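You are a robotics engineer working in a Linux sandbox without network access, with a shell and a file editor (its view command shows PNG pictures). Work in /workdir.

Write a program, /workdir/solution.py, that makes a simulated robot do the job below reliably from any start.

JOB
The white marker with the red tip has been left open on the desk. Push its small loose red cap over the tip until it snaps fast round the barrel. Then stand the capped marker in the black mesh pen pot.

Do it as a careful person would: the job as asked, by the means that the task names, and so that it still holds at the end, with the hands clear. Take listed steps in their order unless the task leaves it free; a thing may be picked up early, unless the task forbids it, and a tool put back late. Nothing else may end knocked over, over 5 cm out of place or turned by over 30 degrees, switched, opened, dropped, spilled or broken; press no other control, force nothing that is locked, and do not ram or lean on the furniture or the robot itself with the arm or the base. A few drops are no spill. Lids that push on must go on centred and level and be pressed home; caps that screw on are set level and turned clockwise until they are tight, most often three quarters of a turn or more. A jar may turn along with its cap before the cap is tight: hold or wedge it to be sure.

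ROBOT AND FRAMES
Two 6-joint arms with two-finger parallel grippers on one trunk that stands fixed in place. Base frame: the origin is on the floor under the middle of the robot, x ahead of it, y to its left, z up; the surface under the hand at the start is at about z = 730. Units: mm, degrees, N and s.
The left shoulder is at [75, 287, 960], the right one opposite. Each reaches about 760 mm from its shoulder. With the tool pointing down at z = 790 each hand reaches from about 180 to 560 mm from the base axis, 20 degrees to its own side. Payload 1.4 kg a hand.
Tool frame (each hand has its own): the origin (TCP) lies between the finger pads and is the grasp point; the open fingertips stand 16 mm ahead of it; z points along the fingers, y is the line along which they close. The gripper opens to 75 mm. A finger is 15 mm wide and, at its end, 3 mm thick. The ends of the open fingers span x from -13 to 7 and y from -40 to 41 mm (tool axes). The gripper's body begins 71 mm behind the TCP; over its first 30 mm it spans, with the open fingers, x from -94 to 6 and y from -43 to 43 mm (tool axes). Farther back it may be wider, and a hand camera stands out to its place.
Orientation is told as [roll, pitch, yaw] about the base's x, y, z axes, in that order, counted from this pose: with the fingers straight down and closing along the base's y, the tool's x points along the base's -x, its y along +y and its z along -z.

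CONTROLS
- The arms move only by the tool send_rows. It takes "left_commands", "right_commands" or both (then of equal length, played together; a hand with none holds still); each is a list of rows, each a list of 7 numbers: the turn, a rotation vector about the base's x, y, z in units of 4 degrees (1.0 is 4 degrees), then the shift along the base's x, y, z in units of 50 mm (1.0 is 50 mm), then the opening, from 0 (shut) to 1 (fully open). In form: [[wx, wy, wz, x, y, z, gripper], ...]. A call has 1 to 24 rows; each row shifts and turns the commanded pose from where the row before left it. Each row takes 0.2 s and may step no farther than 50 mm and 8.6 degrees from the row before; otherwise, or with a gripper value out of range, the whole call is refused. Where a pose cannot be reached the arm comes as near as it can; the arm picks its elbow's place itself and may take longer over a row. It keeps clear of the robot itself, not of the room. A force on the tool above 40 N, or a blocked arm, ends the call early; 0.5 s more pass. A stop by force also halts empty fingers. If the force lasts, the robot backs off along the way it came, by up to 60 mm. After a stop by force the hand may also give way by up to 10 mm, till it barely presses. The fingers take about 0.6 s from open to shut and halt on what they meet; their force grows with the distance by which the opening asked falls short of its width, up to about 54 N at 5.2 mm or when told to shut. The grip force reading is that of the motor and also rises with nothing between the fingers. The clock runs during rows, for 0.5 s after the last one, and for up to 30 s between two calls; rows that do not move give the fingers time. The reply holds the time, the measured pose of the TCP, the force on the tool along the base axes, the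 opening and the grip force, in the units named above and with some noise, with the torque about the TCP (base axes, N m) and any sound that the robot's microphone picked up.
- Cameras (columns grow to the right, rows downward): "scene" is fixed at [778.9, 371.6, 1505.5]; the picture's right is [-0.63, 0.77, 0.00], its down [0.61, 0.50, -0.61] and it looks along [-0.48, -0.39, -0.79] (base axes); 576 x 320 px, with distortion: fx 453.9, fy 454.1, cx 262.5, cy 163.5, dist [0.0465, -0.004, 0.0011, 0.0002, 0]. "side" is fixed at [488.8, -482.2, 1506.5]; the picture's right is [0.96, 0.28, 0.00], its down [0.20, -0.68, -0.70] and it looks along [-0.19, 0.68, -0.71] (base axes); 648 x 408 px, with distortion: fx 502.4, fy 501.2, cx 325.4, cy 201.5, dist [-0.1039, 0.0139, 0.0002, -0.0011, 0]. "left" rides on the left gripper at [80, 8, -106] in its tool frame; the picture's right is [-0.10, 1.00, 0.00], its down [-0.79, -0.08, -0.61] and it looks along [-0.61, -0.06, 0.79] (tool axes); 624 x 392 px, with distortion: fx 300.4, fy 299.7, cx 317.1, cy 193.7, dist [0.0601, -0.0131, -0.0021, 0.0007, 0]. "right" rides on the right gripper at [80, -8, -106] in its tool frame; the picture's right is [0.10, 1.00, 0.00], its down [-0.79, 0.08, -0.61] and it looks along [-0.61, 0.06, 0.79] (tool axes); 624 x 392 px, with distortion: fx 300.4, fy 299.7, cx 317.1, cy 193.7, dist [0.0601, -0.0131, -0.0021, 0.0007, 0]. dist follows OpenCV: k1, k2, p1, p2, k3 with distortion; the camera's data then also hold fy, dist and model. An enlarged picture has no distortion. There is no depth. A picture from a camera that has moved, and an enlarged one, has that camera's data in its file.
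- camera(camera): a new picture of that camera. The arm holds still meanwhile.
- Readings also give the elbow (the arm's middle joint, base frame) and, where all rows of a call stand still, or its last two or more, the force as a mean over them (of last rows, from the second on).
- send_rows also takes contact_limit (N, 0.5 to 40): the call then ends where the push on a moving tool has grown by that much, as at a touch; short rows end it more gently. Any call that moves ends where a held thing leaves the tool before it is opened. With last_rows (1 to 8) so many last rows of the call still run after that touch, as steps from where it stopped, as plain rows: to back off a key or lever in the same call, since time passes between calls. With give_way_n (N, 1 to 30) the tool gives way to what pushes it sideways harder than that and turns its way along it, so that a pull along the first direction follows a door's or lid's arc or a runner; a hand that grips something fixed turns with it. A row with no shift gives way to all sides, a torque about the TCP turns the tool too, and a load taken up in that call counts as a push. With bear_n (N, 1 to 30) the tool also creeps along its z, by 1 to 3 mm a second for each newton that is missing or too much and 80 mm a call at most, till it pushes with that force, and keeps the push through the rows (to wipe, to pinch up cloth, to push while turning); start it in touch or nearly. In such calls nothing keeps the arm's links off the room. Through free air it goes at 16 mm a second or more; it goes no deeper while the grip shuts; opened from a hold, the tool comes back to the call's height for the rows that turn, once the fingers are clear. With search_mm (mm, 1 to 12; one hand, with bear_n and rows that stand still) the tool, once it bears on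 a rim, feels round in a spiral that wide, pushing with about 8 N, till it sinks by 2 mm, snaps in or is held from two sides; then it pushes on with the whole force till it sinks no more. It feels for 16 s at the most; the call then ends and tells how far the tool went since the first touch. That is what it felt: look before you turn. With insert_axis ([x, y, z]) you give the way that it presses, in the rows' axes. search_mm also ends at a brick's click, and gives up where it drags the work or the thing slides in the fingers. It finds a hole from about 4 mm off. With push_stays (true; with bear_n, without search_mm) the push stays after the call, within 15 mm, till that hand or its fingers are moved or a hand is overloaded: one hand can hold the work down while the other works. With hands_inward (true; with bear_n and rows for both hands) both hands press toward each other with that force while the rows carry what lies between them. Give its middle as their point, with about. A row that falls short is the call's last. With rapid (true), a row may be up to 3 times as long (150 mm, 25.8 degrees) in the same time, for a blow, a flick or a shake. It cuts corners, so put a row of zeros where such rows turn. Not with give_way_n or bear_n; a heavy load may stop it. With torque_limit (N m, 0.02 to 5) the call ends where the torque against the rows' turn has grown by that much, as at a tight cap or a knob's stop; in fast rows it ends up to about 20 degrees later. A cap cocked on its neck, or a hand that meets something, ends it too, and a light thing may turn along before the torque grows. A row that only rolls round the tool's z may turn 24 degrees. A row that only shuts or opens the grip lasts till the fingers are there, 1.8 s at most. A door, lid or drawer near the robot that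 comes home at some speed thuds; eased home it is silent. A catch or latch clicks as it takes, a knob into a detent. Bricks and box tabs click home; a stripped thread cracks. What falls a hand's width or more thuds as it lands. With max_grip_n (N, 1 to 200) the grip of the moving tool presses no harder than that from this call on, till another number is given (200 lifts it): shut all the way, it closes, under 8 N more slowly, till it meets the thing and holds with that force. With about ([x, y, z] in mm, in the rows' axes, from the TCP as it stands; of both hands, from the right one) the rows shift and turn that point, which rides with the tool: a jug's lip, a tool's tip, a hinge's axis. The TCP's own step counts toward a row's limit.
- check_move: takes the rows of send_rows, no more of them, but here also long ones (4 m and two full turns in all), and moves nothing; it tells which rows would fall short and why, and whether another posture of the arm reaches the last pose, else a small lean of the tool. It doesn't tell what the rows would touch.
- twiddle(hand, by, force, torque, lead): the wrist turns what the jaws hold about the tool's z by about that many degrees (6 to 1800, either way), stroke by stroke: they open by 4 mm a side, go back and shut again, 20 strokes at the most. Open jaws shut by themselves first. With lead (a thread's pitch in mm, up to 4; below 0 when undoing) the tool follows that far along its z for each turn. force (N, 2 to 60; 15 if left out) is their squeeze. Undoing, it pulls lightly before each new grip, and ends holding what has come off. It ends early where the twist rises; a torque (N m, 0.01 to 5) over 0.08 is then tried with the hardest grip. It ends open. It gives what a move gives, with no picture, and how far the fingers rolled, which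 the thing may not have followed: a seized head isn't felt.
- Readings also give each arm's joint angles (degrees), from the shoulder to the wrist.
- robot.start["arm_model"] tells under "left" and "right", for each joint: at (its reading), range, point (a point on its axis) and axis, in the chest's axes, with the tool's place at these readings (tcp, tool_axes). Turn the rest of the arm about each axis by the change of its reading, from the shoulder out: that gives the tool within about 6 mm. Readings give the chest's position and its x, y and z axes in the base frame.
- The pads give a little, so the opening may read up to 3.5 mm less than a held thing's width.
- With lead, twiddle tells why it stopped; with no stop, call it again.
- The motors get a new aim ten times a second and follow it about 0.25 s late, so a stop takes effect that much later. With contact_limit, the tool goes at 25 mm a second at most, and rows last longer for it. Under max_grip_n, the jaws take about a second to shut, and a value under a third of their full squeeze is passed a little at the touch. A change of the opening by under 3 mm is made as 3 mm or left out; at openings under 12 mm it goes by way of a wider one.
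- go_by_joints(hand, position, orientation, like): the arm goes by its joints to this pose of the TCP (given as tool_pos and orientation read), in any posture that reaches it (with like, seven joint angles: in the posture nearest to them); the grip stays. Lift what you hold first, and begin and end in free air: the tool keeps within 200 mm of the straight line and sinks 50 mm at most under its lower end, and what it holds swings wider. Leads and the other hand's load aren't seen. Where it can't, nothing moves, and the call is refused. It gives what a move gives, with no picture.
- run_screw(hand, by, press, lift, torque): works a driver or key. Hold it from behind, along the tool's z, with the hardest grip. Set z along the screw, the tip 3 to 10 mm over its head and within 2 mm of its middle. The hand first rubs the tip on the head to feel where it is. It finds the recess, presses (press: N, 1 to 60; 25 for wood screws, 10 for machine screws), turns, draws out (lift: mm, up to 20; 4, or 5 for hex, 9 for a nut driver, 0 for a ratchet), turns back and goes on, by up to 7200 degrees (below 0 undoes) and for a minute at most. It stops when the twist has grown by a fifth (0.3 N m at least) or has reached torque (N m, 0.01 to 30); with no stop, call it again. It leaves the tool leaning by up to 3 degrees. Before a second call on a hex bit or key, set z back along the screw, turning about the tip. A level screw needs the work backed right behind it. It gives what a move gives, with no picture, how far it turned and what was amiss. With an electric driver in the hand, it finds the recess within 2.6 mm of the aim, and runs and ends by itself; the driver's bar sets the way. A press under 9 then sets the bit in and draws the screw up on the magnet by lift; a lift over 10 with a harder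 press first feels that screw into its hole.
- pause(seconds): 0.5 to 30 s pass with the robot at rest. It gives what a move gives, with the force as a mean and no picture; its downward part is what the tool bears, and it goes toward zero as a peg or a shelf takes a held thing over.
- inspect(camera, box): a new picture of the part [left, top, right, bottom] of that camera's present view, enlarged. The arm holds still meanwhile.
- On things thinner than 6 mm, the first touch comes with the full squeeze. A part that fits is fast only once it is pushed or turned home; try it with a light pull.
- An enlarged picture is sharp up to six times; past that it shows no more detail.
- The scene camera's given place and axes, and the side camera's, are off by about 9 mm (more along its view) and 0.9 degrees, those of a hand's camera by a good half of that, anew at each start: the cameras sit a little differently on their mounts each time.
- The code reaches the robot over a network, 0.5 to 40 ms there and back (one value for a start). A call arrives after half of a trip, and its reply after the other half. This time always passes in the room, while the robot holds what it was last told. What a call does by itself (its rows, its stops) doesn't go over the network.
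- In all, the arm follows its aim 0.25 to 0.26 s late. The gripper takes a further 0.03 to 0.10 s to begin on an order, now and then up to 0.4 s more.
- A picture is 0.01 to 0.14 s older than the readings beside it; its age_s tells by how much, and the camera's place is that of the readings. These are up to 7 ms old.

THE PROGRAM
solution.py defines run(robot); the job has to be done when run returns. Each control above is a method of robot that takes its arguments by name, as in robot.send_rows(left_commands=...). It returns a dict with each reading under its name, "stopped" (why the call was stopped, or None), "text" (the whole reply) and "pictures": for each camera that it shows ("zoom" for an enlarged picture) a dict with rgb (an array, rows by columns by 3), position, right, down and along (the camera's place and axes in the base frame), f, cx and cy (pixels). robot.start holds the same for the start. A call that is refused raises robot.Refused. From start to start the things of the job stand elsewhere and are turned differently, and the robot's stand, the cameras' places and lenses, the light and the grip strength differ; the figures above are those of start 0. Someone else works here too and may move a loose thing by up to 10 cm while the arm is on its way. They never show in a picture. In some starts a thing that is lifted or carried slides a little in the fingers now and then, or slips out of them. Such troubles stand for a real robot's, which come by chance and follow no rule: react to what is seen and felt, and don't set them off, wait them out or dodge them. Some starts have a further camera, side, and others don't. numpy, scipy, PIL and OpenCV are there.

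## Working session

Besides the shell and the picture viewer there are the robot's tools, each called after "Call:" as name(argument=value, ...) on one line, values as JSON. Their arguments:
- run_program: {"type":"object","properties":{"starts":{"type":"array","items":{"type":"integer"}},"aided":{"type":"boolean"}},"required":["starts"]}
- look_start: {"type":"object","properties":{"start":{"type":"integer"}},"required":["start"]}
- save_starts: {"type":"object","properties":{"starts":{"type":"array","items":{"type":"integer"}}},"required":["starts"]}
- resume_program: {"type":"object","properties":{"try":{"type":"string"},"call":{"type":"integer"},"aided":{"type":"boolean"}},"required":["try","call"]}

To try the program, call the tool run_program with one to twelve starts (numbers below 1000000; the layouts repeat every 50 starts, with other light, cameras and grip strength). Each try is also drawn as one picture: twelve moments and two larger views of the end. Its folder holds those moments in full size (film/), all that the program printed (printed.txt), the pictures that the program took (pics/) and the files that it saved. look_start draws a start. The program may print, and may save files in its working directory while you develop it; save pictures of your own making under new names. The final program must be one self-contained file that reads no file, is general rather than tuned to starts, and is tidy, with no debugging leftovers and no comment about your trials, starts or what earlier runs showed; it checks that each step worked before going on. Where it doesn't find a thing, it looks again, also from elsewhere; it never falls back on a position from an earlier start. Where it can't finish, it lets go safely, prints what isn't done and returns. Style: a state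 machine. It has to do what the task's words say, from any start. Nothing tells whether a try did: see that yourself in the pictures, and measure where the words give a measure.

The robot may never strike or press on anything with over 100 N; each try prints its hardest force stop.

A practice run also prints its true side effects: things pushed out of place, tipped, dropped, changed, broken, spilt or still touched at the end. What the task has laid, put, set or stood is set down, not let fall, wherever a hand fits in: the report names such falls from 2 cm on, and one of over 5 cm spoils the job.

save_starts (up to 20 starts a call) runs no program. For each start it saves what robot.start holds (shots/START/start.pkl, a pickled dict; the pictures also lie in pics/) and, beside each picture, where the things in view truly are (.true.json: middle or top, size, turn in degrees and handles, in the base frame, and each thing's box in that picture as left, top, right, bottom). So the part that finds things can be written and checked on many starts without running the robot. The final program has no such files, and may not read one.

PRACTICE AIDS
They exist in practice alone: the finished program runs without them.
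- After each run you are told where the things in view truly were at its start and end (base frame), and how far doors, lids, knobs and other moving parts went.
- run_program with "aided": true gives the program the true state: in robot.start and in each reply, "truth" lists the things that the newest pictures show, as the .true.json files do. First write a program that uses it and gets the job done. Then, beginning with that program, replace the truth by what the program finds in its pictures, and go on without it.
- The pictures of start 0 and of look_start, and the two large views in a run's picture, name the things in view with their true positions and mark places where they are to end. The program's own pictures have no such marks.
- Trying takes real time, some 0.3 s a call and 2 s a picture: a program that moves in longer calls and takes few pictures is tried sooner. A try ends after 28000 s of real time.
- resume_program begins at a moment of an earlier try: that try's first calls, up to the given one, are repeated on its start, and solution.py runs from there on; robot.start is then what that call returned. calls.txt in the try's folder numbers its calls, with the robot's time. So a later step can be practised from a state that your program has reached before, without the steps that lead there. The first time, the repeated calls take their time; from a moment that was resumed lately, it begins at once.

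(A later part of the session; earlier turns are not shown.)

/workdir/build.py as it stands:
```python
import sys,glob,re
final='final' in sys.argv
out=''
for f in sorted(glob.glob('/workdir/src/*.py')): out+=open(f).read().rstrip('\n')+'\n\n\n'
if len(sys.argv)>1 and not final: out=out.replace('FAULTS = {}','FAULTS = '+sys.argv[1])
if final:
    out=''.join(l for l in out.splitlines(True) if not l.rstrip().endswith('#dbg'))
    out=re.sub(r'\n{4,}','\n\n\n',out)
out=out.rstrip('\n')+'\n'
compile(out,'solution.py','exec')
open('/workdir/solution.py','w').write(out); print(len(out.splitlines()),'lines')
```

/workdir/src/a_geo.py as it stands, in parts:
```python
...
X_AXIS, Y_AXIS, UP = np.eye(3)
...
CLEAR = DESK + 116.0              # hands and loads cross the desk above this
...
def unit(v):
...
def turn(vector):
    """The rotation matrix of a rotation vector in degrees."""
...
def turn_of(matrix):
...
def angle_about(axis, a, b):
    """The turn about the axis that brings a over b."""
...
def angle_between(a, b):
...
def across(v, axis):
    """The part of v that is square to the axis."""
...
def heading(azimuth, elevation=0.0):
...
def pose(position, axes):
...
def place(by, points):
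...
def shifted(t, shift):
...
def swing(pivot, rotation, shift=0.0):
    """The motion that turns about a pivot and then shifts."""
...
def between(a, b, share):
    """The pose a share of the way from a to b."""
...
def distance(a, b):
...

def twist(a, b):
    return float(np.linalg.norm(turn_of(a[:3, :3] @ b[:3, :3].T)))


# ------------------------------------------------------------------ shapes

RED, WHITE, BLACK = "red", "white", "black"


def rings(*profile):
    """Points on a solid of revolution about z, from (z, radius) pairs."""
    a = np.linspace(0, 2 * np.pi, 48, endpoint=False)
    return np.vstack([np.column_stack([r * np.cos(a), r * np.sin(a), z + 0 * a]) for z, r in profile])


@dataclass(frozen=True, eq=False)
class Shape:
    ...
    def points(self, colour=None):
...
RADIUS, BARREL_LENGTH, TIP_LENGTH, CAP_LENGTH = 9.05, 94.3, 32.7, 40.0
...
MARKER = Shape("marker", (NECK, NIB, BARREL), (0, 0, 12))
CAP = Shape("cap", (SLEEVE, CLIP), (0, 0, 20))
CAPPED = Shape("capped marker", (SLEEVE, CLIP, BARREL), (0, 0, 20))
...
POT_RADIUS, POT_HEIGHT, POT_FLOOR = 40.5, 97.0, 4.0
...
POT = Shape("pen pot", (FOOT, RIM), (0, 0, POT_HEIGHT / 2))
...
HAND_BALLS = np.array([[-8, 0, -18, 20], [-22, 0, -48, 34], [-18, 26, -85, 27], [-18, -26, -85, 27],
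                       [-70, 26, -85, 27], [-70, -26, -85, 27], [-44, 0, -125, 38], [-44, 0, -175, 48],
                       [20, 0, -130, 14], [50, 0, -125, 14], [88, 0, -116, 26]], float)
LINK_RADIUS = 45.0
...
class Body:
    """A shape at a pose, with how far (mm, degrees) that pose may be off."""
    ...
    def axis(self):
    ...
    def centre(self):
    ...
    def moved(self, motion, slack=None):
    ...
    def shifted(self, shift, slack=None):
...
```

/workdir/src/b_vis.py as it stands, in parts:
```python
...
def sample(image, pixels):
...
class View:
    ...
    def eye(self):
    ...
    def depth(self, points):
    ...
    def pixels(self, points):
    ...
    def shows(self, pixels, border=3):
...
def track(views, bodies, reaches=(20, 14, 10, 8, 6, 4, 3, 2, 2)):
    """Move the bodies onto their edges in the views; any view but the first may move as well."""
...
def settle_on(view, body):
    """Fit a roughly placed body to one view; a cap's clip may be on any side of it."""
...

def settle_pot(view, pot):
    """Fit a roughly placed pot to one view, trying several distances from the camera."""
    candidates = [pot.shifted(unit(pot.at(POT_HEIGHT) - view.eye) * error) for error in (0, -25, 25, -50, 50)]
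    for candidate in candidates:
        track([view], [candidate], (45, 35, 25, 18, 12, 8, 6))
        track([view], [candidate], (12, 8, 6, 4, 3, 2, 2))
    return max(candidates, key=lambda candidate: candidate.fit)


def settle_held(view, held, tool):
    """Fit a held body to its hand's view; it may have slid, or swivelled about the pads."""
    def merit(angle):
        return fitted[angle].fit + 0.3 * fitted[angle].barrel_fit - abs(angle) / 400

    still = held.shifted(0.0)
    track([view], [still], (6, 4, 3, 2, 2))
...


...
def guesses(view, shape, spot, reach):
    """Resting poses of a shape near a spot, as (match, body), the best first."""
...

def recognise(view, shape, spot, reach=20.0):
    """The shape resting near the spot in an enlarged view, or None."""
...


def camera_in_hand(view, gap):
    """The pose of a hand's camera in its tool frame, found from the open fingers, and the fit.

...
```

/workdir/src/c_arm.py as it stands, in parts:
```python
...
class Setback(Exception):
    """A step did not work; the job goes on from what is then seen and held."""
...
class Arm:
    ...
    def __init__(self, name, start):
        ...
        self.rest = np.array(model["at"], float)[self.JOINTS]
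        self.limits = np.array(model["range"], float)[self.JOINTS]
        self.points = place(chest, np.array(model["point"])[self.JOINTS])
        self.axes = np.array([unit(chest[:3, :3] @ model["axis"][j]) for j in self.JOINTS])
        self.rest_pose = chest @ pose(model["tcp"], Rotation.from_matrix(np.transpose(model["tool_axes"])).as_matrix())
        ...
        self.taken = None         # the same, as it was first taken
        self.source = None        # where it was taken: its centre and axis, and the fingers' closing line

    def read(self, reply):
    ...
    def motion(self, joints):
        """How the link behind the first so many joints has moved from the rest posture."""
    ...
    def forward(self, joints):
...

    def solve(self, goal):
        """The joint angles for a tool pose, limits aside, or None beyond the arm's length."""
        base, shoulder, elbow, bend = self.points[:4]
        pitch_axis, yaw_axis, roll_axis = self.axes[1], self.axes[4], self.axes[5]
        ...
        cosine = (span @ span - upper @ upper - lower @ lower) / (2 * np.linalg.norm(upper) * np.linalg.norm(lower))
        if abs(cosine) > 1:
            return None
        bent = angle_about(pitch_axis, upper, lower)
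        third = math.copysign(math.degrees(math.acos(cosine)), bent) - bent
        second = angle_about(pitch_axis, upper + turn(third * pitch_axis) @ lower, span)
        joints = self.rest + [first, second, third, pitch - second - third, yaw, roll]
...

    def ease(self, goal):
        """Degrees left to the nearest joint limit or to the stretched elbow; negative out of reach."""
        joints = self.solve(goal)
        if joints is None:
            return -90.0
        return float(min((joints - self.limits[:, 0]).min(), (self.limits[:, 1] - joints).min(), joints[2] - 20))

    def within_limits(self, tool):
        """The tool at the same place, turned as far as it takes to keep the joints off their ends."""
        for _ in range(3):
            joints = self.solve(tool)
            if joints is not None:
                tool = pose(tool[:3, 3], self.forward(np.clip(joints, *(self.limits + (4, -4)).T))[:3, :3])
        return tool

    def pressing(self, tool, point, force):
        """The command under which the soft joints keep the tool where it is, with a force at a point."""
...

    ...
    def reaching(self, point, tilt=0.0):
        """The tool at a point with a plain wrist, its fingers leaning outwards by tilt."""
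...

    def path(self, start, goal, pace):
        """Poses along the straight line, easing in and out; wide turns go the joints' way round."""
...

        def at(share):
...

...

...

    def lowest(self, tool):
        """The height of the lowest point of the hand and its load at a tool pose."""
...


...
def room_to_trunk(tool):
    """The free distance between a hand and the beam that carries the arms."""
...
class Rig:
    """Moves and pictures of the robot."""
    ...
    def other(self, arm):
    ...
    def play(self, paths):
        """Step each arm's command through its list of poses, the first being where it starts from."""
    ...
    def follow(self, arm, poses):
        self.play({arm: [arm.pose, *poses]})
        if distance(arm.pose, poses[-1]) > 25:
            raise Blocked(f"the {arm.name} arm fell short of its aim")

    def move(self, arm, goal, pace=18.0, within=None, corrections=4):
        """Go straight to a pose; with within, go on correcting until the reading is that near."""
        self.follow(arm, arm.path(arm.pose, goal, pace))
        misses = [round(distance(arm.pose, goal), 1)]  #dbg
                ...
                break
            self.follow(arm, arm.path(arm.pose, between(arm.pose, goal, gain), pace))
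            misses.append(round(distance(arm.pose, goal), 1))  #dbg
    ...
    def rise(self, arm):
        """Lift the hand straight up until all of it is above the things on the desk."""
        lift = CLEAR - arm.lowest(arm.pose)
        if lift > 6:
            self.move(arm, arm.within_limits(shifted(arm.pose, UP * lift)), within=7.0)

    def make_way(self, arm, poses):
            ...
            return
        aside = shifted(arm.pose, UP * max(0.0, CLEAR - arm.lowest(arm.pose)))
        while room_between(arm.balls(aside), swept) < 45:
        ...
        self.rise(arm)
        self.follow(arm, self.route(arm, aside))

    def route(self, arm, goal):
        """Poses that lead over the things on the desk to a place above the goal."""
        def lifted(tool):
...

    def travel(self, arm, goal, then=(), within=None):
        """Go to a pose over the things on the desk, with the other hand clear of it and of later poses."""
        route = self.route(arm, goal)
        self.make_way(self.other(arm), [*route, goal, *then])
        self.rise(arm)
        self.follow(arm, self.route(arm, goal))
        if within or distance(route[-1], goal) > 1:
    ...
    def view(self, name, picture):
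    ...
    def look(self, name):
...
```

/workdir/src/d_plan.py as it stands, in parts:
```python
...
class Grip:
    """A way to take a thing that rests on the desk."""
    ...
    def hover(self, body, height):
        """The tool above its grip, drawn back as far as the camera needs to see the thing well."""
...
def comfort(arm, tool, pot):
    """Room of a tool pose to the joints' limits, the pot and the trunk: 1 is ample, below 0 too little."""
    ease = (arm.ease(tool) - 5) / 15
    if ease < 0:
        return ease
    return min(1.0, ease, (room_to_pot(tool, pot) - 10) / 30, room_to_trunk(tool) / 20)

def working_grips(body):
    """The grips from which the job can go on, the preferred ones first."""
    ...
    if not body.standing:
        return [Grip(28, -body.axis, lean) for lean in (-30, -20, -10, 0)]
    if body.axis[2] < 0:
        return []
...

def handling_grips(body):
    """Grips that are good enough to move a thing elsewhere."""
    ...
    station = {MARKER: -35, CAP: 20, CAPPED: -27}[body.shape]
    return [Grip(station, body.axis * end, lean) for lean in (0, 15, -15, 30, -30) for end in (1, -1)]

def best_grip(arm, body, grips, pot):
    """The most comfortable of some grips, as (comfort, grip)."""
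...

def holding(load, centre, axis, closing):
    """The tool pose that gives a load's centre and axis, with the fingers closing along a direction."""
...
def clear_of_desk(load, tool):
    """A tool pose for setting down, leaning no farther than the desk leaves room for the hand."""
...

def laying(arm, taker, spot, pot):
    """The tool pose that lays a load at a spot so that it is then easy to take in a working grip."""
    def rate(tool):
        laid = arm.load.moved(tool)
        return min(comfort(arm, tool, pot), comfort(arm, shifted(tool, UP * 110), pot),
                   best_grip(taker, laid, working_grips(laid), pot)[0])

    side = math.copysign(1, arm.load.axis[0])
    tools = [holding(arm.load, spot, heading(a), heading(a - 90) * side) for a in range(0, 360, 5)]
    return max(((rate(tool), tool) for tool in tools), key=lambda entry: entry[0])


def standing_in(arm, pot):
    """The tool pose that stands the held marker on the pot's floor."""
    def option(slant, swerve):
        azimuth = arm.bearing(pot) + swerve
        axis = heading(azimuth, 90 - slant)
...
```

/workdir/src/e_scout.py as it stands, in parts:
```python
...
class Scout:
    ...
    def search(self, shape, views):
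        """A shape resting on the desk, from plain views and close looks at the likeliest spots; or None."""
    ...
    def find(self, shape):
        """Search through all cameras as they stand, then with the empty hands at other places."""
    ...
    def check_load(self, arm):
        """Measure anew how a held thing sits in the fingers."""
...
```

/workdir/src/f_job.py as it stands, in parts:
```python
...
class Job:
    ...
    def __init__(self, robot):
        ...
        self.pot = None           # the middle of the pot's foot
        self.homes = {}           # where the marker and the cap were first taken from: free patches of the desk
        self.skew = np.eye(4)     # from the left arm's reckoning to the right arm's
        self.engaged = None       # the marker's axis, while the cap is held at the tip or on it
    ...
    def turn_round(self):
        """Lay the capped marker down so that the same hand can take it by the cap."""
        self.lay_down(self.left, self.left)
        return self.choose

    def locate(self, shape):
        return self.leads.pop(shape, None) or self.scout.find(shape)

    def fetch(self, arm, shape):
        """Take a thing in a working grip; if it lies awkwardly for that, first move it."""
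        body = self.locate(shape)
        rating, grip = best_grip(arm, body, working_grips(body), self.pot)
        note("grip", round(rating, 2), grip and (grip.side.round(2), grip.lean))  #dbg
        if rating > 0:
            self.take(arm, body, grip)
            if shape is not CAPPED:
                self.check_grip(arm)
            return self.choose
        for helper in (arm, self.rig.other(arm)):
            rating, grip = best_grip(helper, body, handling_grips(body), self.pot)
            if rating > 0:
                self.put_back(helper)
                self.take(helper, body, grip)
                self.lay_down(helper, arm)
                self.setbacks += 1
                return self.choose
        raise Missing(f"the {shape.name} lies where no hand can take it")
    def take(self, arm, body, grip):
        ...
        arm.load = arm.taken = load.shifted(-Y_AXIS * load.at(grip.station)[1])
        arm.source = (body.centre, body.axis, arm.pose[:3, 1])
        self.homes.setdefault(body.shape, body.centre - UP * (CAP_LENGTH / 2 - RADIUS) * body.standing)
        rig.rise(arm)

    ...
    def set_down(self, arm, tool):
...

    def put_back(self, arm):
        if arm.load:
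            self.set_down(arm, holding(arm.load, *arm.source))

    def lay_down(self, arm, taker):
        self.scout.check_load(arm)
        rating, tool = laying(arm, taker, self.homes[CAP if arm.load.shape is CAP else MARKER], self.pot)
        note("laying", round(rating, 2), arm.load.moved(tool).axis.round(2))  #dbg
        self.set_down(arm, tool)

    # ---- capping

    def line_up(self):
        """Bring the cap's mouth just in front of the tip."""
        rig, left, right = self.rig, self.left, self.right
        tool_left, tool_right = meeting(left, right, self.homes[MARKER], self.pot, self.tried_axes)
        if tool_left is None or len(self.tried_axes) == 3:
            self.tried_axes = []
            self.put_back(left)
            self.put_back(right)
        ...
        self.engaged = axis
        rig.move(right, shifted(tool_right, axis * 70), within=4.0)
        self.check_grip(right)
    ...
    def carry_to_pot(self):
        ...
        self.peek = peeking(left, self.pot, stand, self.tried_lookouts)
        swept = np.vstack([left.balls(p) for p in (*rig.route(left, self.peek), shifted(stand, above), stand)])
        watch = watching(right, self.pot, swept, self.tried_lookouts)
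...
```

```bash
cd /workdir && ls; ls tools; ls runs 2>/dev/null | tail -30; cat tools/t19.py; cat tools/t17.py; cat tools/ld.py; cat tools/ed.py; cat tools/rep.py
```

```text
build.py
pics
runs
shots
solution.py
src
src_021
start0
tools
viz
base.py
e1.py
e2.py
e3.py
e4.py
e_job_v1.txt
ed.py
err.py
joinsearch.py
ld.py
mont.py
pick.py
reach.py
rep.py
summ.py
t1.py
t10.py
t11.py
t12.py
t13.py
t14.py
t15.py
t16.py
t17.py
t18.py
t19.py
t2.py
t3.py
t4.py
t5.py
t6.py
t7.py
t8.py
t9.py
vis.py
017_start7
017_start8
017_start9
018_start10
018_start11
018_start12
018_start4
018_start5
018_start6
019_start4
020_start10
020_start6
021_start10
021_start13
021_start14
021_start15
021_start16
021_start17
021_start18
021_start19
022_start10
023_start20
023_start21
023_start22
023_start23
024_start23
025_start24
025_start25
025_start26
025_start27
exec(open('/workdir/tools/ld.py').read())
rig=Rig(load(0)); L_=rig.left
for d in sorted(glob.glob('/workdir/runs/02[1-9]*')):
    if not os.path.exists(d+'/log.txt'): continue
    L=open(d+'/log.txt').read().splitlines()
    i=[i for i,l in enumerate(L) if l.startswith('over')]
    if not i: continue
    t={n:np.array(c) for n,c,_ in eval(L[i[0]+1][5:])}
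    ov=sorted(glob.glob(d+'/v*_over.pkl'))[0]
    pf=[f for f in sorted(glob.glob(d+'/v*_pot.pkl')) if f<ov][-1]
    v,(pot,)=loadv(pf); tool=v.camera@inverse(L_.nominal_camera)
    B=turn(UP*L_.bearing(pot.at(0)))
    true=t['pen pot']+UP*48
    te=t['marker']+unit(t['marker']-t['marker cap'])*63.5
    tilt=np.degrees(np.cross(pot.axis,UP))
    fixed=pot.moved(swing(tool[:3,3],turn(tilt)))
    print(d[14:],'lever',((pot.at(97)-tool[:3,3])@B).round(),'tilt',(tilt@B).round(1)[:2],'raw',((pot.at(97)-true)@B).round(),'levelled',((fixed.at(97)-true)@B).round(),'| end',((te-true-UP*22)@B).round())
exec(open('/workdir/tools/ld.py').read())
def hollow(view, cap):
    ray = unit(view.eye - cap.middle)
    end = cap.at(CAP_LENGTH * (ray @ cap.axis > 0))
    wide = unit(np.cross(ray, cap.axis))
    spokes = np.array([turn(cap.axis * a) @ wide for a in (-30, -15, 0, 15, 30, 150, 165, 180, 195, 210)])
    red = np.log(view.rgb[..., 0] + 10)
    ring, inside = (sample(red, view.pixels(end + spokes * r)) for r in (8.0, 5.0))
    return abs(ray @ cap.axis), np.median(ring - inside)
st=[]
for f in sorted(glob.glob('/workdir/runs/0[12]*/v*_s[ei]*.pkl')):
    if f.split('/')[-2][:3]<'017': continue
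    d=pickle.load(open(f,'rb'))
    if not d['bodies'] or d['bodies'][0][0]!='cap' or d['bodies'][0][2]<0.8: continue
    stand=abs(d['bodies'][0][1][2,2])>0.7
    if 'sight' in f and (stand or len(st)<0): continue
    v,bs=loadv(f); c,h=hollow(v,bs[0])
    if stand: st.append(round(h,2))
    elif 'search' in f or c>0.3: print(f[14:],round(c,2),round(h,2),end=' | ')
print(); print(sorted(st))
import sys,json,pickle,glob,os; sys.path.insert(0,'/workdir/tools'); from mont import mont
for f in sorted(glob.glob('/workdir/src/*.py')): exec(compile(open(f).read(),f,'exec'))
class Rb: pass
def load(s):
    r=Rb(); r.start=pickle.load(open(f'/workdir/shots/{s}/start.pkl','rb')); return r
def truths(s):
    T={}
    for f in glob.glob(f'/workdir/shots/{s}/pics/*.true.json'):
        for t in json.load(open(f))['things']: T[t['name']]=t
    return T
def loadv(f):
    d=pickle.load(open(f,'rb')); pic=dict(d['pic']); pic['rgb']=cv2.imdecode(pic.pop('png'),1)
    v=View(pic,d['camera']); v.fingers=d['fingers']
    SH={s.name:s for s in (MARKER,CAP,CAPPED,POT)}; SH["barrel"]=CAPPED
    return v,[Body(SH[b[0]],b[1],fit=b[2],barrel_fit=b[3]) for b in d['bodies']]

def sub(p,a,b,new):
    s=open(p).read(); i=s.index(a); j=s.index(b,i) if b else len(s); open(p,'w').write(s[:i]+new+s[j:])
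def rep(p,a,new):
    s=open(p).read(); assert a in s,(p,a); open(p,'w').write(s.replace(a,new))
G,V,A,P,S,J=['/workdir/src/'+n for n in 'a_geo.py b_vis.py c_arm.py d_plan.py e_scout.py f_job.py'.split()]
import sys,glob,os,re
ds=sorted(glob.glob('/workdir/runs/*'),key=lambda d:(d.split('/')[-1][:3],int(d.split('start')[-1])))[-int(sys.argv[1]):]
for d in ds:
    L=open(d+'/log.txt').read().splitlines() if os.path.exists(d+'/log.txt') else []
    P=open(d+'/printed.txt').read().strip().splitlines()
    f=[float(re.search(r'sight \D+ ([\d.]+)',l).group(1)) for l in L if l.startswith('sight')]
    sn=[l.split()[1] for l in L if l.startswith('ramp') and 'snap' in l][:1]
    jf=[max(eval(l[l.rindex('['):])) for l in L if l.startswith('joint')]
    pf=[l.split(']')[1].split()[0] for l in L if l.startswith('pot')]
    T=[]
    for l in L:
        if l.startswith('TRUE'):
            t={n:c for n,c,_ in eval(l[5:])}
            if 'marker' in t and 'pen pot' in t: T.append([round(a-b) for a,b in zip(t['marker'],t['pen pot'])])
    print(os.path.basename(d),'|',P[-1][:150].replace(': the capped marker stands in the pot.','') if P else '','| sight',sorted(f)[:2],'joint',jf,'snap',*sn,'pot',*pf,T or '','over',*[l.split()[1]+'/'+l.split()[2] for l in L if l.startswith('over')],'|',' ; '.join(l[7:] for l in L if l.startswith('in pot')))
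    st=''
    for l in L:
        if l.startswith('=='): st=l.split()[1]
        if l.startswith(('SETBACK','STOP','MISSES','FAULT')) or (l.startswith('held') and (float(re.search(r'\] ([\d.]+) in',l).group(1))>7 or float(re.search(r'held \D+ ([\d.]+)',l).group(1))<0.65)) or (l.startswith('TEXT') and l!="TEXT ['heard: snap']"): print('    ',st,l[:170])
```

```bash
cd /workdir && cat > tools/t20.py <<'EOF'
exec(open('/workdir/tools/ld.py').read())
import time
fs=[f for f in sorted(glob.glob('/workdir/runs/02[1-9]*/v*_pot.pkl'))]
for f in fs:
    v,(pot,)=loadv(f)
    ray=unit(pot.at(POT_HEIGHT)-v.eye)
    res=[]
    for e in (-60,-45,-30,-15,0,15,30,45,60):
        c=Body(POT,pose(pot.at(POT_HEIGHT)-UP*POT_HEIGHT,np.eye(3)),(25.,3.)).shifted(ray*e)
        track([v],[c],(45,35,25,18,12,8,6)); track([v],[c],(12,8,6,4,3,2,2))
        res.append((c.fit,(c.at(POT_HEIGHT)-pot.at(POT_HEIGHT))@ray))
    px=v.pixels(place(pot.pose,POT.points()))
    b=max(res)
    if b[0]>pot.fit+0.03 or pot.fit<0.75: print(f[14:],'d',round(v.depth(pot.middle)),'shown',round(v.shows(px).mean(),2),round(pot.fit,2),' '.join(f'{a:.2f}:{b:+.0f}' for a,b in res))
print(len(fs))
EOF
python3 tools/t20.py
```

```text
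021_start10/v003_pot.pkl d 425 shown 1.0 0.72 0.72:-0 0.72:-0 0.72:-0 0.72:-0 0.72:-0 0.72:-0 0.72:-0 0.72:-0 0.72:-0
021_start14/v050_pot.pkl d 275 shown 1.0 0.73 0.70:-7 0.71:-7 0.57:+2 0.56:+2 0.57:+2 0.57:+2 0.57:+2 0.57:+2 0.57:+2
023_start20/v003_pot.pkl d 809 shown 1.0 0.72 0.71:-0 0.73:+0 0.72:+0 0.73:-0 0.73:-0 0.72:+0 0.73:+0 0.72:+0 0.71:+0
023_start20/v040_pot.pkl d 287 shown 0.99 0.63 0.61:+0 0.61:-0 0.61:+0 0.63:+1 0.60:+0 0.61:+0 0.60:+0 0.62:+0 0.61:+0
023_start21/v003_pot.pkl d 420 shown 1.0 0.69 0.69:-0 0.69:-0 0.69:-0 0.69:-0 0.70:-0 0.69:-0 0.69:-0 0.69:-0 0.69:-0
023_start23/v003_pot.pkl d 807 shown 1.0 0.62 0.62:+0 0.62:+0 0.62:-0 0.62:+0 0.62:-0 0.63:+0 0.62:+0 0.61:+0 0.61:+0
025_start24/v051_pot.pkl d 344 shown 0.97 0.65 0.83:-26 0.84:-26 0.84:-26 0.83:-26 0.85:-26 0.83:-26 0.64:-0 0.62:-0 0.63:-0
025_start25/v003_pot.pkl d 439 shown 1.0 0.75 0.74:-0 0.73:+0 0.73:-0 0.73:-0 0.75:-0 0.74:-0 0.74:+0 0.75:-0 0.74:-0
52
```

```bash
cd /workdir && cat > tools/t21.py <<'EOF'
import glob,os,re,numpy as np
out=[]
for d in sorted(glob.glob('/workdir/runs/0[12]*')):
    if d.split('/')[-1][:3]<'017' or not os.path.exists(d+'/log.txt'): continue
    L=open(d+'/log.txt').read().splitlines()
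    st=''
    for l in L:
        if l.startswith('=='): st=l.split()[1]
        if l.startswith('meeting'):
            m=re.search(r'array\(\[(.*?)\]',l)
            if m: ax=np.array([float(x) for x in m.group(1).split(',')])
        if st=='line_up' and l.startswith('sight marker'):
            mv=np.array([float(x) for x in re.search(r'moved \[(.*?)\]',l).group(1).split()])
            if float(l.split()[2])>0.7: out.append((round(float(mv@ax)),round(float(np.linalg.norm(mv)))))
print(sorted(out))
EOF
python3 tools/t21.py; grep -v "^  single\|^bring\|^ramp" runs/025_start27/log.txt | cut -c1-200 | head -70
```

```text
[(-15, 19), (-14, 25), (-10, 12), (-8, 18), (-5, 6), (-5, 11), (-3, 4), (-3, 5), (-3, 6), (-3, 13), (-2, 7), (-2, 11), (0, 20), (3, 9), (3, 9), (5, 12), (6, 10), (9, 14), (15, 22), (15, 25), (18, 30), (22, 28), (29, 32)]
== survey 0.0
calib left [-3.5 -2.6  3.7] 0.88
calib right [2.1 4.4 3. ] 0.98
recognise marker [271.  59. 744.] ['0.92/0.64', '0.43/0.00', '0.22/0.04', '0.38/0.04'] [-1.   -0.02 -0.01]
recognise cap [ 412. -112.  744.] ['0.96/0.00', '0.63/0.00', '0.64/0.00', '0.50/0.00'] [-0.    0.06  1.  ]
pot left 0.85 [548. 120. 730.] 0.79 [547. 116. 734.] [-0.01  0.06  1.  ]
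== choose 0.0
== take_cap 0.0
grip 1.0 (array([ 0.01, -1.  ,  0.  ]), 20)
sight cap 1.0 0.0 moved [ -2.5  19.9 -18.5] 3.6 in tool [  4.5   4.9 177.7] [-0.28 -0.02 -0.96]
sight cap 0.96 0.0 moved [ 0.5 -0.1  3.5] 1.0 in tool [20.7  2.4 86.9] [-0.33 -0.   -0.95]
sight cap 0.97 0.0 moved [ 1.  -0.5  0.5] 0.5 in tool [17.5 -0.7 45.4] [-0.34 -0.   -0.94]
sight cap 0.98 0.0 moved [ 0.9 -1.7  0. ] 0.5 in tool [12.4 -1.2 32.1] [-0.34  0.   -0.94]
gap 17.2 50.4 miss [0.7 1.1 0.5] 0.3 F [0.31 0.8  2.26]
held cap 0.95 0.0 moved [-0.1 -0.   0.3] 0.2 in tool [10.   0.  29.1] [-0.34 -0.   -0.94]
== choose 22.9
== take_marker 22.9
grip 1.0 (array([-1.  , -0.02, -0.01]), 0)
sight marker 0.98 0.63 moved [-4.1  5.8 -6.2] 1.0 in tool [  4.2   7.1 139.9] [ 1.    0.01 -0.02]
sight marker 0.91 0.75 moved [1.3 4.2 1.6] 0.3 in tool [ 4.8  6.8 69.2] [ 1.   -0.   -0.01]
sight marker 0.91 0.67 moved [0.5 2.2 0.5] 0.5 in tool [11.5  2.7 30.4] [ 1.    0.   -0.02]
sight marker 0.91 0.64 moved [-0.2  0.6  0.7] 0.5 in tool [13.5 -0.3 14.4] [ 1.  0. -0.]
gap 17.2 50.2 miss [0.7 1.2 0.8] 0.2 F [-2.15  1.35  1.59]
held marker 0.92 0.25 moved [-0.7 -0.1 -0.3] 0.4 in tool [14.2  0.  10.3] [ 1. -0. -0.]
== choose 39.1
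== line_up 39.1
meeting 0.99 [362.  58. 880.] (array([-0.22, -0.84,  0.5 ]), array([18., 38., 89., 68., 60., 85.]), array([ 39.,  14., 138., -26.,  79.,  90.]), 50)
held marker 0.89 0.42 moved [ 0.2  0.3 -0.4] 0.3 in tool [14.4  0.3  9.9] [ 1.    0.   -0.01]
held cap 1.0 0.0 moved [-0.6  0.1 -0.5] 0.4 in tool [ 9.4  0.1 28.7] [-0.34  0.   -0.94]
sight marker 0.9 0.46 moved [-7.4 -0.6 -8.6] 2.3 in tool [35.9 -9.4 97.1] [-0.35 -0.02 -0.94]
joint [-4.4  0.8 47.4] 1.9 [0.01, 0.06, 0.88]
joint [ 0.1  0.4 35. ] 0.4 [0.79, 0.78, 0.79, 0.05, 0.16, 0.06, 0.14, 0.01, 0.07]
== slide_on 63.4
FAULT right
SETBACK the cap slipped out of the fingers
== recover 66.9
== choose 72.8
== take_cap 72.8
recognise cap [345.  90. 744.] ['0.96/0.00', '0.95/0.00', '0.16/0.00'] [-0.63  0.77 -0.05]
grip -0.05 (array([ 0.63, -0.77,  0.05]), 0)
sight cap 0.89 0.0 moved [-4.9 10.5 22.8] 3.5 in tool [-29.7   6.6 102. ] [ 0.97 -0.04  0.22]
sight cap 0.99 0.0 moved [ 1.1  0.  -0.7] 2.1 in tool [-33.7  -1.5  64.8] [ 0.98 -0.01  0.21]
sight cap 0.98 0.0 moved [ 3.4 -1.2  0.9] 0.4 in tool [-28.6   3.1  20.1] [0.96 0.01 0.26]
sight cap 0.99 0.0 moved [-0.2 -0.1 -0.2] 0.0 in tool [-20.7   1.1   8.3] [ 0.97 -0.    0.26]
gap 18.5 50.1 miss [-0.5 -1.8  0.3] 0.3 F [4.38 4.34 0.76]
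held cap 1.0 0.0 moved [0.5 0.1 0.9] 0.8 in tool [-20.1   0.    5.4] [0.97 0.01 0.25]
laying 1.0 [-0.26  0.97  0.  ]
laid [1.  0.4 2.1] [-3.4 -1.4  4.8]
== choose 111.1
== take_cap 111.1
grip 1.0 (array([ 0.26, -0.97,  0.  ]), 0)
sight cap 0.96 0.0 moved [ 0.3  0.6 -5.5] 0.6 in tool [ 25.6  -2.2 139.2] [-1.    0.01 -0.01]
sight cap 0.97 0.0 moved [ 1.3 -0.3  1.2] 1.4 in tool [30.2  4.4 79.4] [-1.   -0.   -0.02]
sight cap 0.98 0.0 moved [ 1.6 -1.2  1.6] 0.9 in tool [28.6 -1.2 26.5] [-1.   -0.01  0.02]
sight cap 0.98 0.0 moved [-0.3  0.2  0.3] 0.3 in tool [27.   0.9 16.1] [-1.    0.    0.01]
gap 18.2 50.3 miss [-0.6  0.2 -0.8] 0.8 F [-2.95 -3.07  2.  ]
held cap 0.89 0.0 moved [-1.4 -0.2 -1. ] 0.7 in tool [24.5 -0.4  7.6] [-1.    0.01 -0.  ]
== choose 136.7
== line_up 136.7
meeting 0.99 [312.  33. 880.] (array([-0.93,  0.25,  0.26]), array([24., 38., 92., 54., 42., 14.]), array([ 50.,   4., 140.,  -9.,  62., -96.]), 40)
held marker 0.92 0.33 moved [-0.1 -0.  -0.2] 0.1 in tool [14.3  0.2  9.6] [ 1.    0.   -0.01]
held cap 0.69 0.0 moved [ 0.5  0.3 -1.1] 0.7 in tool [25.   0.1  6.7] [-1.    0.   -0.01]
sight marker 0.58 0.0 moved [ 5.8  1.6 -3.9] 0.1 in tool [99.5 -3.4 11.5] [-1.    0.01  0.  ]
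SETBACK the tip was not seen in front of the cap
== recover 148.3
== choose 151.9
== line_up 151.9
meeting 0.56 [372.   3. 900.] (array([ 0.22, -0.84,  0.5 ]), array([ 20.,  39.,  97.,  73.,  47., 101.]), array([ 68.,  13., 148., -38., 148.,  88.]), 45)
held marker 0.93 0.29 moved [ 1.1  0.2 -2.6] 8.6 in tool [15.5  0.4  8.8] [ 0.99  0.   -0.16]
held cap 0.9 0.0 moved [0.  0.  0.1] 0.3 in tool [25.   0.1  6.8] [-1.   -0.   -0.02]
```

```bash
cd /workdir && cat > tools/t22.py <<'EOF'
exec(open('/workdir/tools/ld.py').read())
import collections
D=collections.defaultdict(list)
for s in sorted(int(x) for x in os.listdir('/workdir/shots') if x.isdigit()):
    T=truths(s)
    if s==0: print(json.dumps(T['marker'])[:400])
    m=np.array(T['marker'].get('centre') or T['marker'].get('middle'))
    for n,t in T.items():
        c=np.array(t.get('centre') or t.get('middle') or t.get('top'))
        if n!='marker': D[n].append((round(float(np.linalg.norm((c-m)[:2]))),t.get('size')))
for n,v in D.items(): print(n,len(v),sorted(x[0] for x in v)[:4],v[0][1])
EOF
python3 tools/t22.py
```

```text
{"name": "marker", "centre": [317.0, 29.0, 739.0], "size": [18.0, 18.0, 127.0], "yaw": -90.0, "tilt": 90, "foot_top_z": [726.0, 752.0], "box": [234, 56, 265, 154]}
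pen pot 60 [128, 135, 136, 140] [80.0, 80.0, 98.0]
marker cap 60 [181, 181, 181, 181] [21.0, 18.0, 40.0]
ink pad lid 60 [261, 261, 261, 261] None
ink pad 60 [261, 261, 261, 261] [108.0, 70.0, 11.0]
dial 60 [208, 208, 208, 208] None
kitchen timer 60 [208, 208, 208, 208] [62.0, 62.0, 34.0]
headphones 60 [400, 400, 400, 400] [165.0, 183.0, 73.0]
pencil 39 [351, 351, 351, 351] [172.0, 8.0, 8.0]
eraser 25 [408, 408, 408, 408] [62.0, 22.0, 12.0]
desk bell 16 [482, 482, 482, 482] [85.0, 85.0, 62.0]
loan card 2 [579, 594] [127.0, 76.0, 0.0]
calculator 2 [526, 526] [100.0, 145.0, 20.0]
hole punch lever 2 [469, 469] None
desk lamp 2 [696, 696] [170.0, 374.0, 456.0]
```

```bash
cd /workdir && cp -r src src_025 && cat > /tmp/e1.py <<'EOF'
exec(open('/workdir/tools/ed.py').read())
sub(V,'def settle_pot(','def settle_held(','''def settle_pot(view, pot):
    """Fit a roughly placed pot to one view, trying several distances from the camera."""
    candidates = []
    for errors in ((0, -25, 25, -50, 50), (-15, -30, 15)):
        rim = pot.at(POT_HEIGHT)
        for error in errors:
            foot = rim + unit(rim - view.eye) * error - UP * POT_HEIGHT
            candidates.append(Body(POT, pose(foot, np.eye(3)), pot.slack))
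            track([view], candidates[-1:], (45, 35, 25, 18, 12, 8, 6))
            track([view], candidates[-1:], (12, 8, 6, 4, 3, 2, 2))
        pot = max(candidates, key=lambda candidate: candidate.fit)
    return pot


''')
sub(V,'def recognise(','def camera_in_hand(','''def right_way_round(view, cap):
    """The cap, turned end for end unless the end that faces the camera looks the part: a mouth is dark within."""
    ray = unit(view.eye - cap.middle)
    closed, wide = ray @ cap.axis > 0, unit(np.cross(ray, cap.axis))
    spokes = np.array([turn(cap.axis * (a + half)) @ wide for a in range(-30, 31, 15) for half in (0, 180)])
    red = np.log(view.rgb[..., 0] + 10)
    wall, within = (sample(red, view.pixels(cap.at(CAP_LENGTH * closed) + spokes * r)) for r in (8.0, 5.0))
    hollow = np.median(wall - within) > 0.2
    note("hollow", round(ray @ cap.axis, 2), round(np.median(wall - within), 2))  #dbg
    return cap.moved(swing(cap.middle, turn(cap.pose[:3, 0] * 180))) if hollow == closed else cap


def recognise(view, shape, spot, reach=20.0):
    """The shape resting near the spot in an enlarged view, or None."""
    ranked = [body for match, body in guesses(view, shape, spot, reach) if match > 0.3]
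    tried = []
    for body in ranked:
        if len(tried) < 4 and all(angle_between(body.axis, other.axis) > 20 for other in tried):
            tried.append(body)
    fitted = [(guess.shifted(0.0), settle_on(view, guess)) for guess in tried]
    fitted = [body for guess, body in fitted
              if abs(angle_between(body.axis, UP) - angle_between(guess.axis, UP)) < 12
              and abs(view.depth(body.middle) / view.depth(guess.middle) - 1) < 0.18]
    best = max(fitted, key=lambda body: body.fit + 0.5 * body.barrel_fit * (shape is CAPPED), default=None)
    note("recognise", shape.name, spot.round(), [f"{b.fit:.2f}/{b.barrel_fit:.2f}" for b in fitted], best and best.axis.round(2))  #dbg
    if best is None or best.fit <= 0.65:
        return None
    return right_way_round(view, best) if shape is CAP else best


''')
rep(G,'''def twist(a, b):
    return float(np.linalg.norm(turn_of(a[:3, :3] @ b[:3, :3].T)))
''','''def twist(a, b):
    return float(np.linalg.norm(turn_of(a[:3, :3] @ b[:3, :3].T)))


def paced(way, pace):
    """Poses along a way (a function of the share gone), at most pace mm apart, easing in and out."""
    marks = [way(share) for share in np.linspace(0, 1, 9)]
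    effort = 8 * max(max(distance(a, b) / pace, twist(a, b) / 7.0) for a, b in zip(marks, marks[1:]))
    count = math.ceil(1.5 * max(effort, 0.1))
    return [way(t * t * (3 - 2 * t)) for t in np.arange(1, count + 1) / count]


def straight(a, b, pace):
    return paced(lambda share: between(a, b, share), pace)
''')
rep(A,'''        self.source = None        # where it was taken: its centre and axis, and the fingers' closing line
''','''        self.source = None        # the tool's pose at that time
''')
sub(A,'    def solve(self, goal):','        base, shoulder','''    def solve(self, goal):
        """The joint angles for a tool pose, limits aside; beyond the arm's length the elbow is stretched."""
''')
rep(A,'''        if abs(cosine) > 1:
            return None
        bent = angle_about(pitch_axis, upper, lower)
        third = math.copysign(math.degrees(math.acos(cosine)), bent) - bent
''','''        bent = angle_about(pitch_axis, upper, lower)
        third = math.copysign(math.degrees(math.acos(np.clip(cosine, -1, 1))), bent) - bent
''')
sub(A,'    def ease(self, goal):','    def pressing(','''    def ease(self, goal):
        """Degrees left to the nearest joint limit; negative out of reach."""
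        joints = self.solve(goal)
        return float(min((joints - self.limits[:, 0]).min(), (self.limits[:, 1] - joints).min()))

    def posture(self, tool):
        """The joint angles that come nearest to a tool pose and keep off the limits."""
        return np.clip(self.solve(tool), *(self.limits + (4, -4)).T)

    def within_limits(self, tool):
        """The tool at the same place, turned as far as it takes to keep the joints off their limits."""
        for _ in range(3):
            tool = pose(tool[:3, 3], self.forward(self.posture(tool))[:3, :3])
        return tool

''')
rep(A,'''        self.limits = np.array(model["range"], float)[self.JOINTS]
''','''        self.limits = np.array(model["range"], float)[self.JOINTS]
        self.limits[2, 0] = 20.0  # a straighter elbow is hard to steer
''')
sub(A,'    def path(self, start','    def lowest(','''    def lifted(self, tool):
        """The tool, straight up as far as it takes to be above the things on the desk."""
        return self.within_limits(shifted(tool, UP * max(0.0, CLEAR - self.lowest(tool))))

    def route(self, goal):
        """Poses that lead, the joints' way, over the things on the desk to a place above the goal."""
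        first, last = (self.posture(self.lifted(tool)) for tool in (self.pose, goal))

        def way(share):
            joints = first + (last - first) * share
            for _ in range(2):
                tool = self.forward(joints)
                reach = np.linalg.norm((tool[:3, 3] - self.points[0])[:2])
                joints[1] -= math.degrees(max(0.0, CLEAR - self.lowest(tool)) / reach)
            return self.forward(joints)

        return paced(way, 28.0)

    def balls(self, tool):
        """Balls (x, y, z, radius) that cover the hand, the wrist and the forearm at a tool pose."""
        joints, (elbow, bend) = self.solve(tool), self.points[2:4]
        forearm = place(self.motion(joints[:3]), np.linspace(elbow, bend, 6))
        motor = place(self.motion(joints[:4]), [self.wrist + self.outward * d for d in (35, 70)])
        centres = np.vstack([place(tool, HAND_BALLS[:, :3]), forearm, motor])
        return np.column_stack([centres, np.append(HAND_BALLS[:, 3], [LINK_RADIUS] * 8)])

''')
rep(A,'''        self.play({arm: [arm.pose, *poses]})
''','''        lead_in = straight(arm.pose, poses[0], 30.0)[:-1]
        self.play({arm: [arm.pose, *lead_in, *poses]})
''')
rep(A,'self.follow(arm, arm.path(arm.pose, goal, pace))','self.follow(arm, straight(arm.pose, goal, pace))')
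rep(A,'self.follow(arm, arm.path(arm.pose, between(arm.pose, goal, gain), pace))','self.follow(arm, straight(arm.pose, between(arm.pose, goal, gain), pace))')
rep(A,'''        lift = CLEAR - arm.lowest(arm.pose)
        if lift > 6:
            self.move(arm, arm.within_limits(shifted(arm.pose, UP * lift)), within=7.0)
''','''        if arm.lowest(arm.pose) < CLEAR - 6:
            self.move(arm, arm.lifted(arm.pose), within=7.0)
''')
rep(A,'aside = shifted(arm.pose, UP * max(0.0, CLEAR - arm.lowest(arm.pose)))','aside = arm.lifted(arm.pose)')
rep(A,'self.follow(arm, self.route(arm, aside))','self.follow(arm, arm.route(aside))')
sub(A,'    def route(self, arm, goal):','    def travel(','')
rep(A,'route = self.route(arm, goal)','route = arm.route(goal)')
rep(A,'self.follow(arm, self.route(arm, goal))','self.follow(arm, arm.route(goal))')
rep(J,'rig.route(left, self.peek)','left.route(self.peek)')

rep(P,'''        return [Grip(28, -body.axis, lean) for lean in (-30, -20, -10, 0)]
''','''        return [Grip(26, -body.axis, lean) for lean in (-35, -30)]
''')
rep(P,'for lean in (0, 15, -15, 30, -30) for end in (1, -1)]','for lean in leans for end in (1, -1)]')
rep(P,'def handling_grips(body):','def handling_grips(body, leans=(0, 15, -15, 30, -30)):')
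sub(P,'def laying(','def standing_in(','''def laying(arm, taker, spot, pot):
    """The tool pose that lays a load at a spot so that it is then easy to take in a working grip."""
    def rate(tool):
        laid = arm.load.moved(tool)
        beside_pot = np.linalg.norm(place(laid.pose, laid.shape.points())[:, :2] - pot[:2], axis=1).min()
        rating = min(comfort(arm, clear_of_desk(arm.load, tool), pot), comfort(arm, shifted(tool, UP * 110), pot),
                     (beside_pot - POT_RADIUS - 20) / 20)
        return min(rating, max(0.0, best_grip(taker, laid, working_grips(laid), pot)[0]))

    side = math.copysign(1, arm.load.axis[0])
    tools = [holding(arm.load, spot, heading(a), heading(a - 90) * side) for a in range(0, 360, 5)]
    note("laying", round(max(map(rate, tools)), 2))  #dbg
    return max(tools, key=rate)


''')
rep(P,'def holding(','''def standing_off(tool, axis):
    """The right tool's pose for a first look at the tip; aside, too, if the cap points out of the camera's view."""
    aside = across(-tool[:3, 2], axis)
    return shifted(tool, axis * 75 + aside * 200 * max(0.0, np.linalg.norm(aside) - 0.5))


def holding(''')
rep(J,'rig.move(right, shifted(tool_right, axis * 70), within=4.0)','rig.move(right, right.within_limits(standing_off(tool_right, axis)), within=4.0)')
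rep(J,'''        self.homes = {}           # where the marker and the cap were first taken from: free patches of the desk
''','''        self.homes = {}           # where they were first seen: patches of the desk that are free
''')
rep(J,'''        self.lay_down(self.left, self.left)
''','''        self.lay_down(self.left)
''')
sub(J,'    def locate(self','        rating, grip = best_grip(arm, body, working','''    def locate(self, shape):
        body = self.leads.pop(shape, None) or self.scout.find(shape)
        self.homes.setdefault(shape, body.centre[:2])
        return body

    def tell_ends(self, cap):
        """A lying cap as the right camera shows it from one end, which tells its mouth from its top."""
        rig, right = self.rig, self.right
        grip = best_grip(right, cap, handling_grips(cap, leans=(30, 15, 5)), self.pot)[1]
        rig.travel(right, right.within_limits(grip.hover(cap, 70)))
        cap = self.scout.search(CAP, {"right": rig.look("right")})
        if cap is None:
            raise Setback("the cap is no longer where it was seen")
        return cap

    def fetch(self, arm, shape):
        """Take a thing in a working grip; if it lies awkwardly for that, first move it."""
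        body = self.locate(shape)
        if shape is CAP and not body.standing:
            body = self.tell_ends(body)
''')
rep(J,'self.lay_down(helper, arm)','self.lay_down(helper)')
rep(J,'''        arm.source = (body.centre, body.axis, arm.pose[:3, 1])
        self.homes.setdefault(body.shape, body.centre - UP * (CAP_LENGTH / 2 - RADIUS) * body.standing)
''','''        arm.source = arm.pose
''')
sub(J,'    def put_back(self','    # ---- capping','''    def put_back(self, arm):
        """Free a hand: stand its load where it stood, or lay it down."""
        if not arm.load:
            return
        rested = arm.taken.moved(arm.source)
        if rested.standing:
            self.set_down(arm, holding(arm.load, rested.centre, rested.axis, arm.source[:3, 1]))
        else:
            self.lay_down(arm)

    def lay_down(self, arm):
        """Lay a load on a free patch of the desk, turned to suit the hand that works with it."""
        self.scout.check_load(arm)
        taker, home = (self.right, CAP) if arm.load.shape is CAP else (self.left, MARKER)
        rested = arm.taken.moved(arm.source)
        height = rested.centre[2] - (CAP_LENGTH / 2 - RADIUS) * rested.standing
        self.set_down(arm, laying(arm, taker, np.append(self.homes[home], height), self.pot))

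''')
EOF
python3 /tmp/e1.py && python3 build.py && grep -n "solve(" src/*.py | cut -c1-170 && cat > /tmp/t.py <<'EOF'
exec(open('/workdir/tools/ld.py').read())
rig=Rig(load(0))
for a in rig.arms.values():
    j=a.joints.copy(); p0=a.forward(j); j[1]+=2; print(a.name,(a.forward(j)-p0)[:3,3].round(1), a.limits.tolist())
    far=a.reaching(np.array([900.,0,900])); print(a.solve(far).round(), a.ease(far))
EOF
python3 /tmp/t.py
```

```text
1678 lines
src/b_vis.py:161:        step = np.linalg.solve(weighted @ terms + prior, weighted @ offsets + prior @ pull)
src/c_arm.py:70:    def solve(self, goal):
src/c_arm.py:95:        joints = self.solve(goal)
src/c_arm.py:100:        return np.clip(self.solve(tool), *(self.limits + (4, -4)).T)
src/c_arm.py:110:        joints = self.solve(tool)
src/c_arm.py:146:        joints, (elbow, bend) = self.solve(tool), self.points[2:4]
src/d_plan.py:101:    note("meeting", round(best[0], 2), spot.round(), None if best[1] is None else ((best[1] @ left.load.pose)[:3, 2].round(2), left.solve(best[1]).round
src/f_job.py:327:            note("standing", left.solve(stand).round(), left.load.moved(stand).axis.round(2))  #dbg
left [ 1.5 -1.2 -8.7] [[-148.0, 173.0], [-88.0, 118.0], [20.0, 175.0], [-88.0, 88.0], [2.0, 178.0], [-118.0, 118.0]]
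[20. 79. 14. 87. 90. -0.] -6.239414472501792
right [ 1.4  1.2 -9.3] [[-148.0, 173.0], [-88.0, 118.0], [20.0, 175.0], [-88.0, 88.0], [2.0, 178.0], [-118.0, 118.0]]
[20. 79. 14. 87. 90.  0.] -6.247914105320788
```

```bash
cd /workdir && cat > /tmp/e1.py <<'EOF'
exec(open('/workdir/tools/ed.py').read())
rep(P,'''    ease = (arm.ease(tool) - 5) / 15
    if ease < 0:
        return ease
    return min(1.0, ease, (room''','''    ease = arm.ease(tool)
    if ease < 5:
        return (ease - 5) / 15 - 3 * (ease < 0)
    return min(1.0, (ease - 5) / 15, (room''')
EOF
python3 /tmp/e1.py; cat > /tmp/t.py <<'EOF'
exec(open('/workdir/tools/ld.py').read())
import time
rig=Rig(load(0)); a=rig.left
rng=np.random.default_rng(0)
def rnd():
    while True:
        j=rng.uniform(a.limits[:,0]+6,a.limits[:,1]-6); j[0]=rng.uniform(-10,70)
        t=a.forward(j)
        if 735<a.lowest(t)<950 and 230<t[0,3]<650 and comfort(a,t,None)>0 and t[2,2]<-0.1: return t
worst=[];t0=time.time()
for k in range(300):
    a.pose=a.lifted(rnd()); g=rnd()
    r=[a.pose]+a.route(g)
    worst.append((max(distance(p,q) for p,q in zip(r,r[1:])),max(twist(p,q) for p,q in zip(r,r[1:])),min(a.lowest(p) for p in r[1:])-CLEAR,min(a.ease(p) for p in r),min(room_to_trunk(p) for p in r),len(r),distance(r[-1],a.lifted(g)),max(p[2,3] for p in r)))
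w=np.array(worst); print(np.percentile(w,[0,2,50,98,100],axis=0).round(1), time.time()-t0)
for f in ['/workdir/runs/025_start24/v051_pot.pkl','/workdir/runs/021_start14/v050_pot.pkl']:
    v,(p,)=loadv(f); t0=time.time(); q=settle_pot(v,Body(POT,p.pose,(25.,3.))); print(q.fit,(q.at(97)-p.at(97)).round(),time.time()-t0)
EOF
python3 /tmp/t.py; python3 build.py "{('slide_on',1):'right'}"
```

```text
[[   4.1    1.8   -9.9   -6.2    3.7    7.     0.   857.3]
 [   6.     2.8   -4.6    4.1   24.2    9.     0.   862. ]
 [  19.5    6.3   -0.    13.8  137.1   28.5    0.   927.1]
 [  27.7    7.1   57.9   36.   309.1   58.     0.1 1026.2]
 [ 106.4    7.7   82.2   48.5  356.6   82.     0.3 1043.6]] 6.179275035858154
0.8469387755102041 [-25.  -1.   9.] 0.4210498332977295
0.7098591549295775 [-7. -1.  2.] 0.4794764518737793
1678 lines
```

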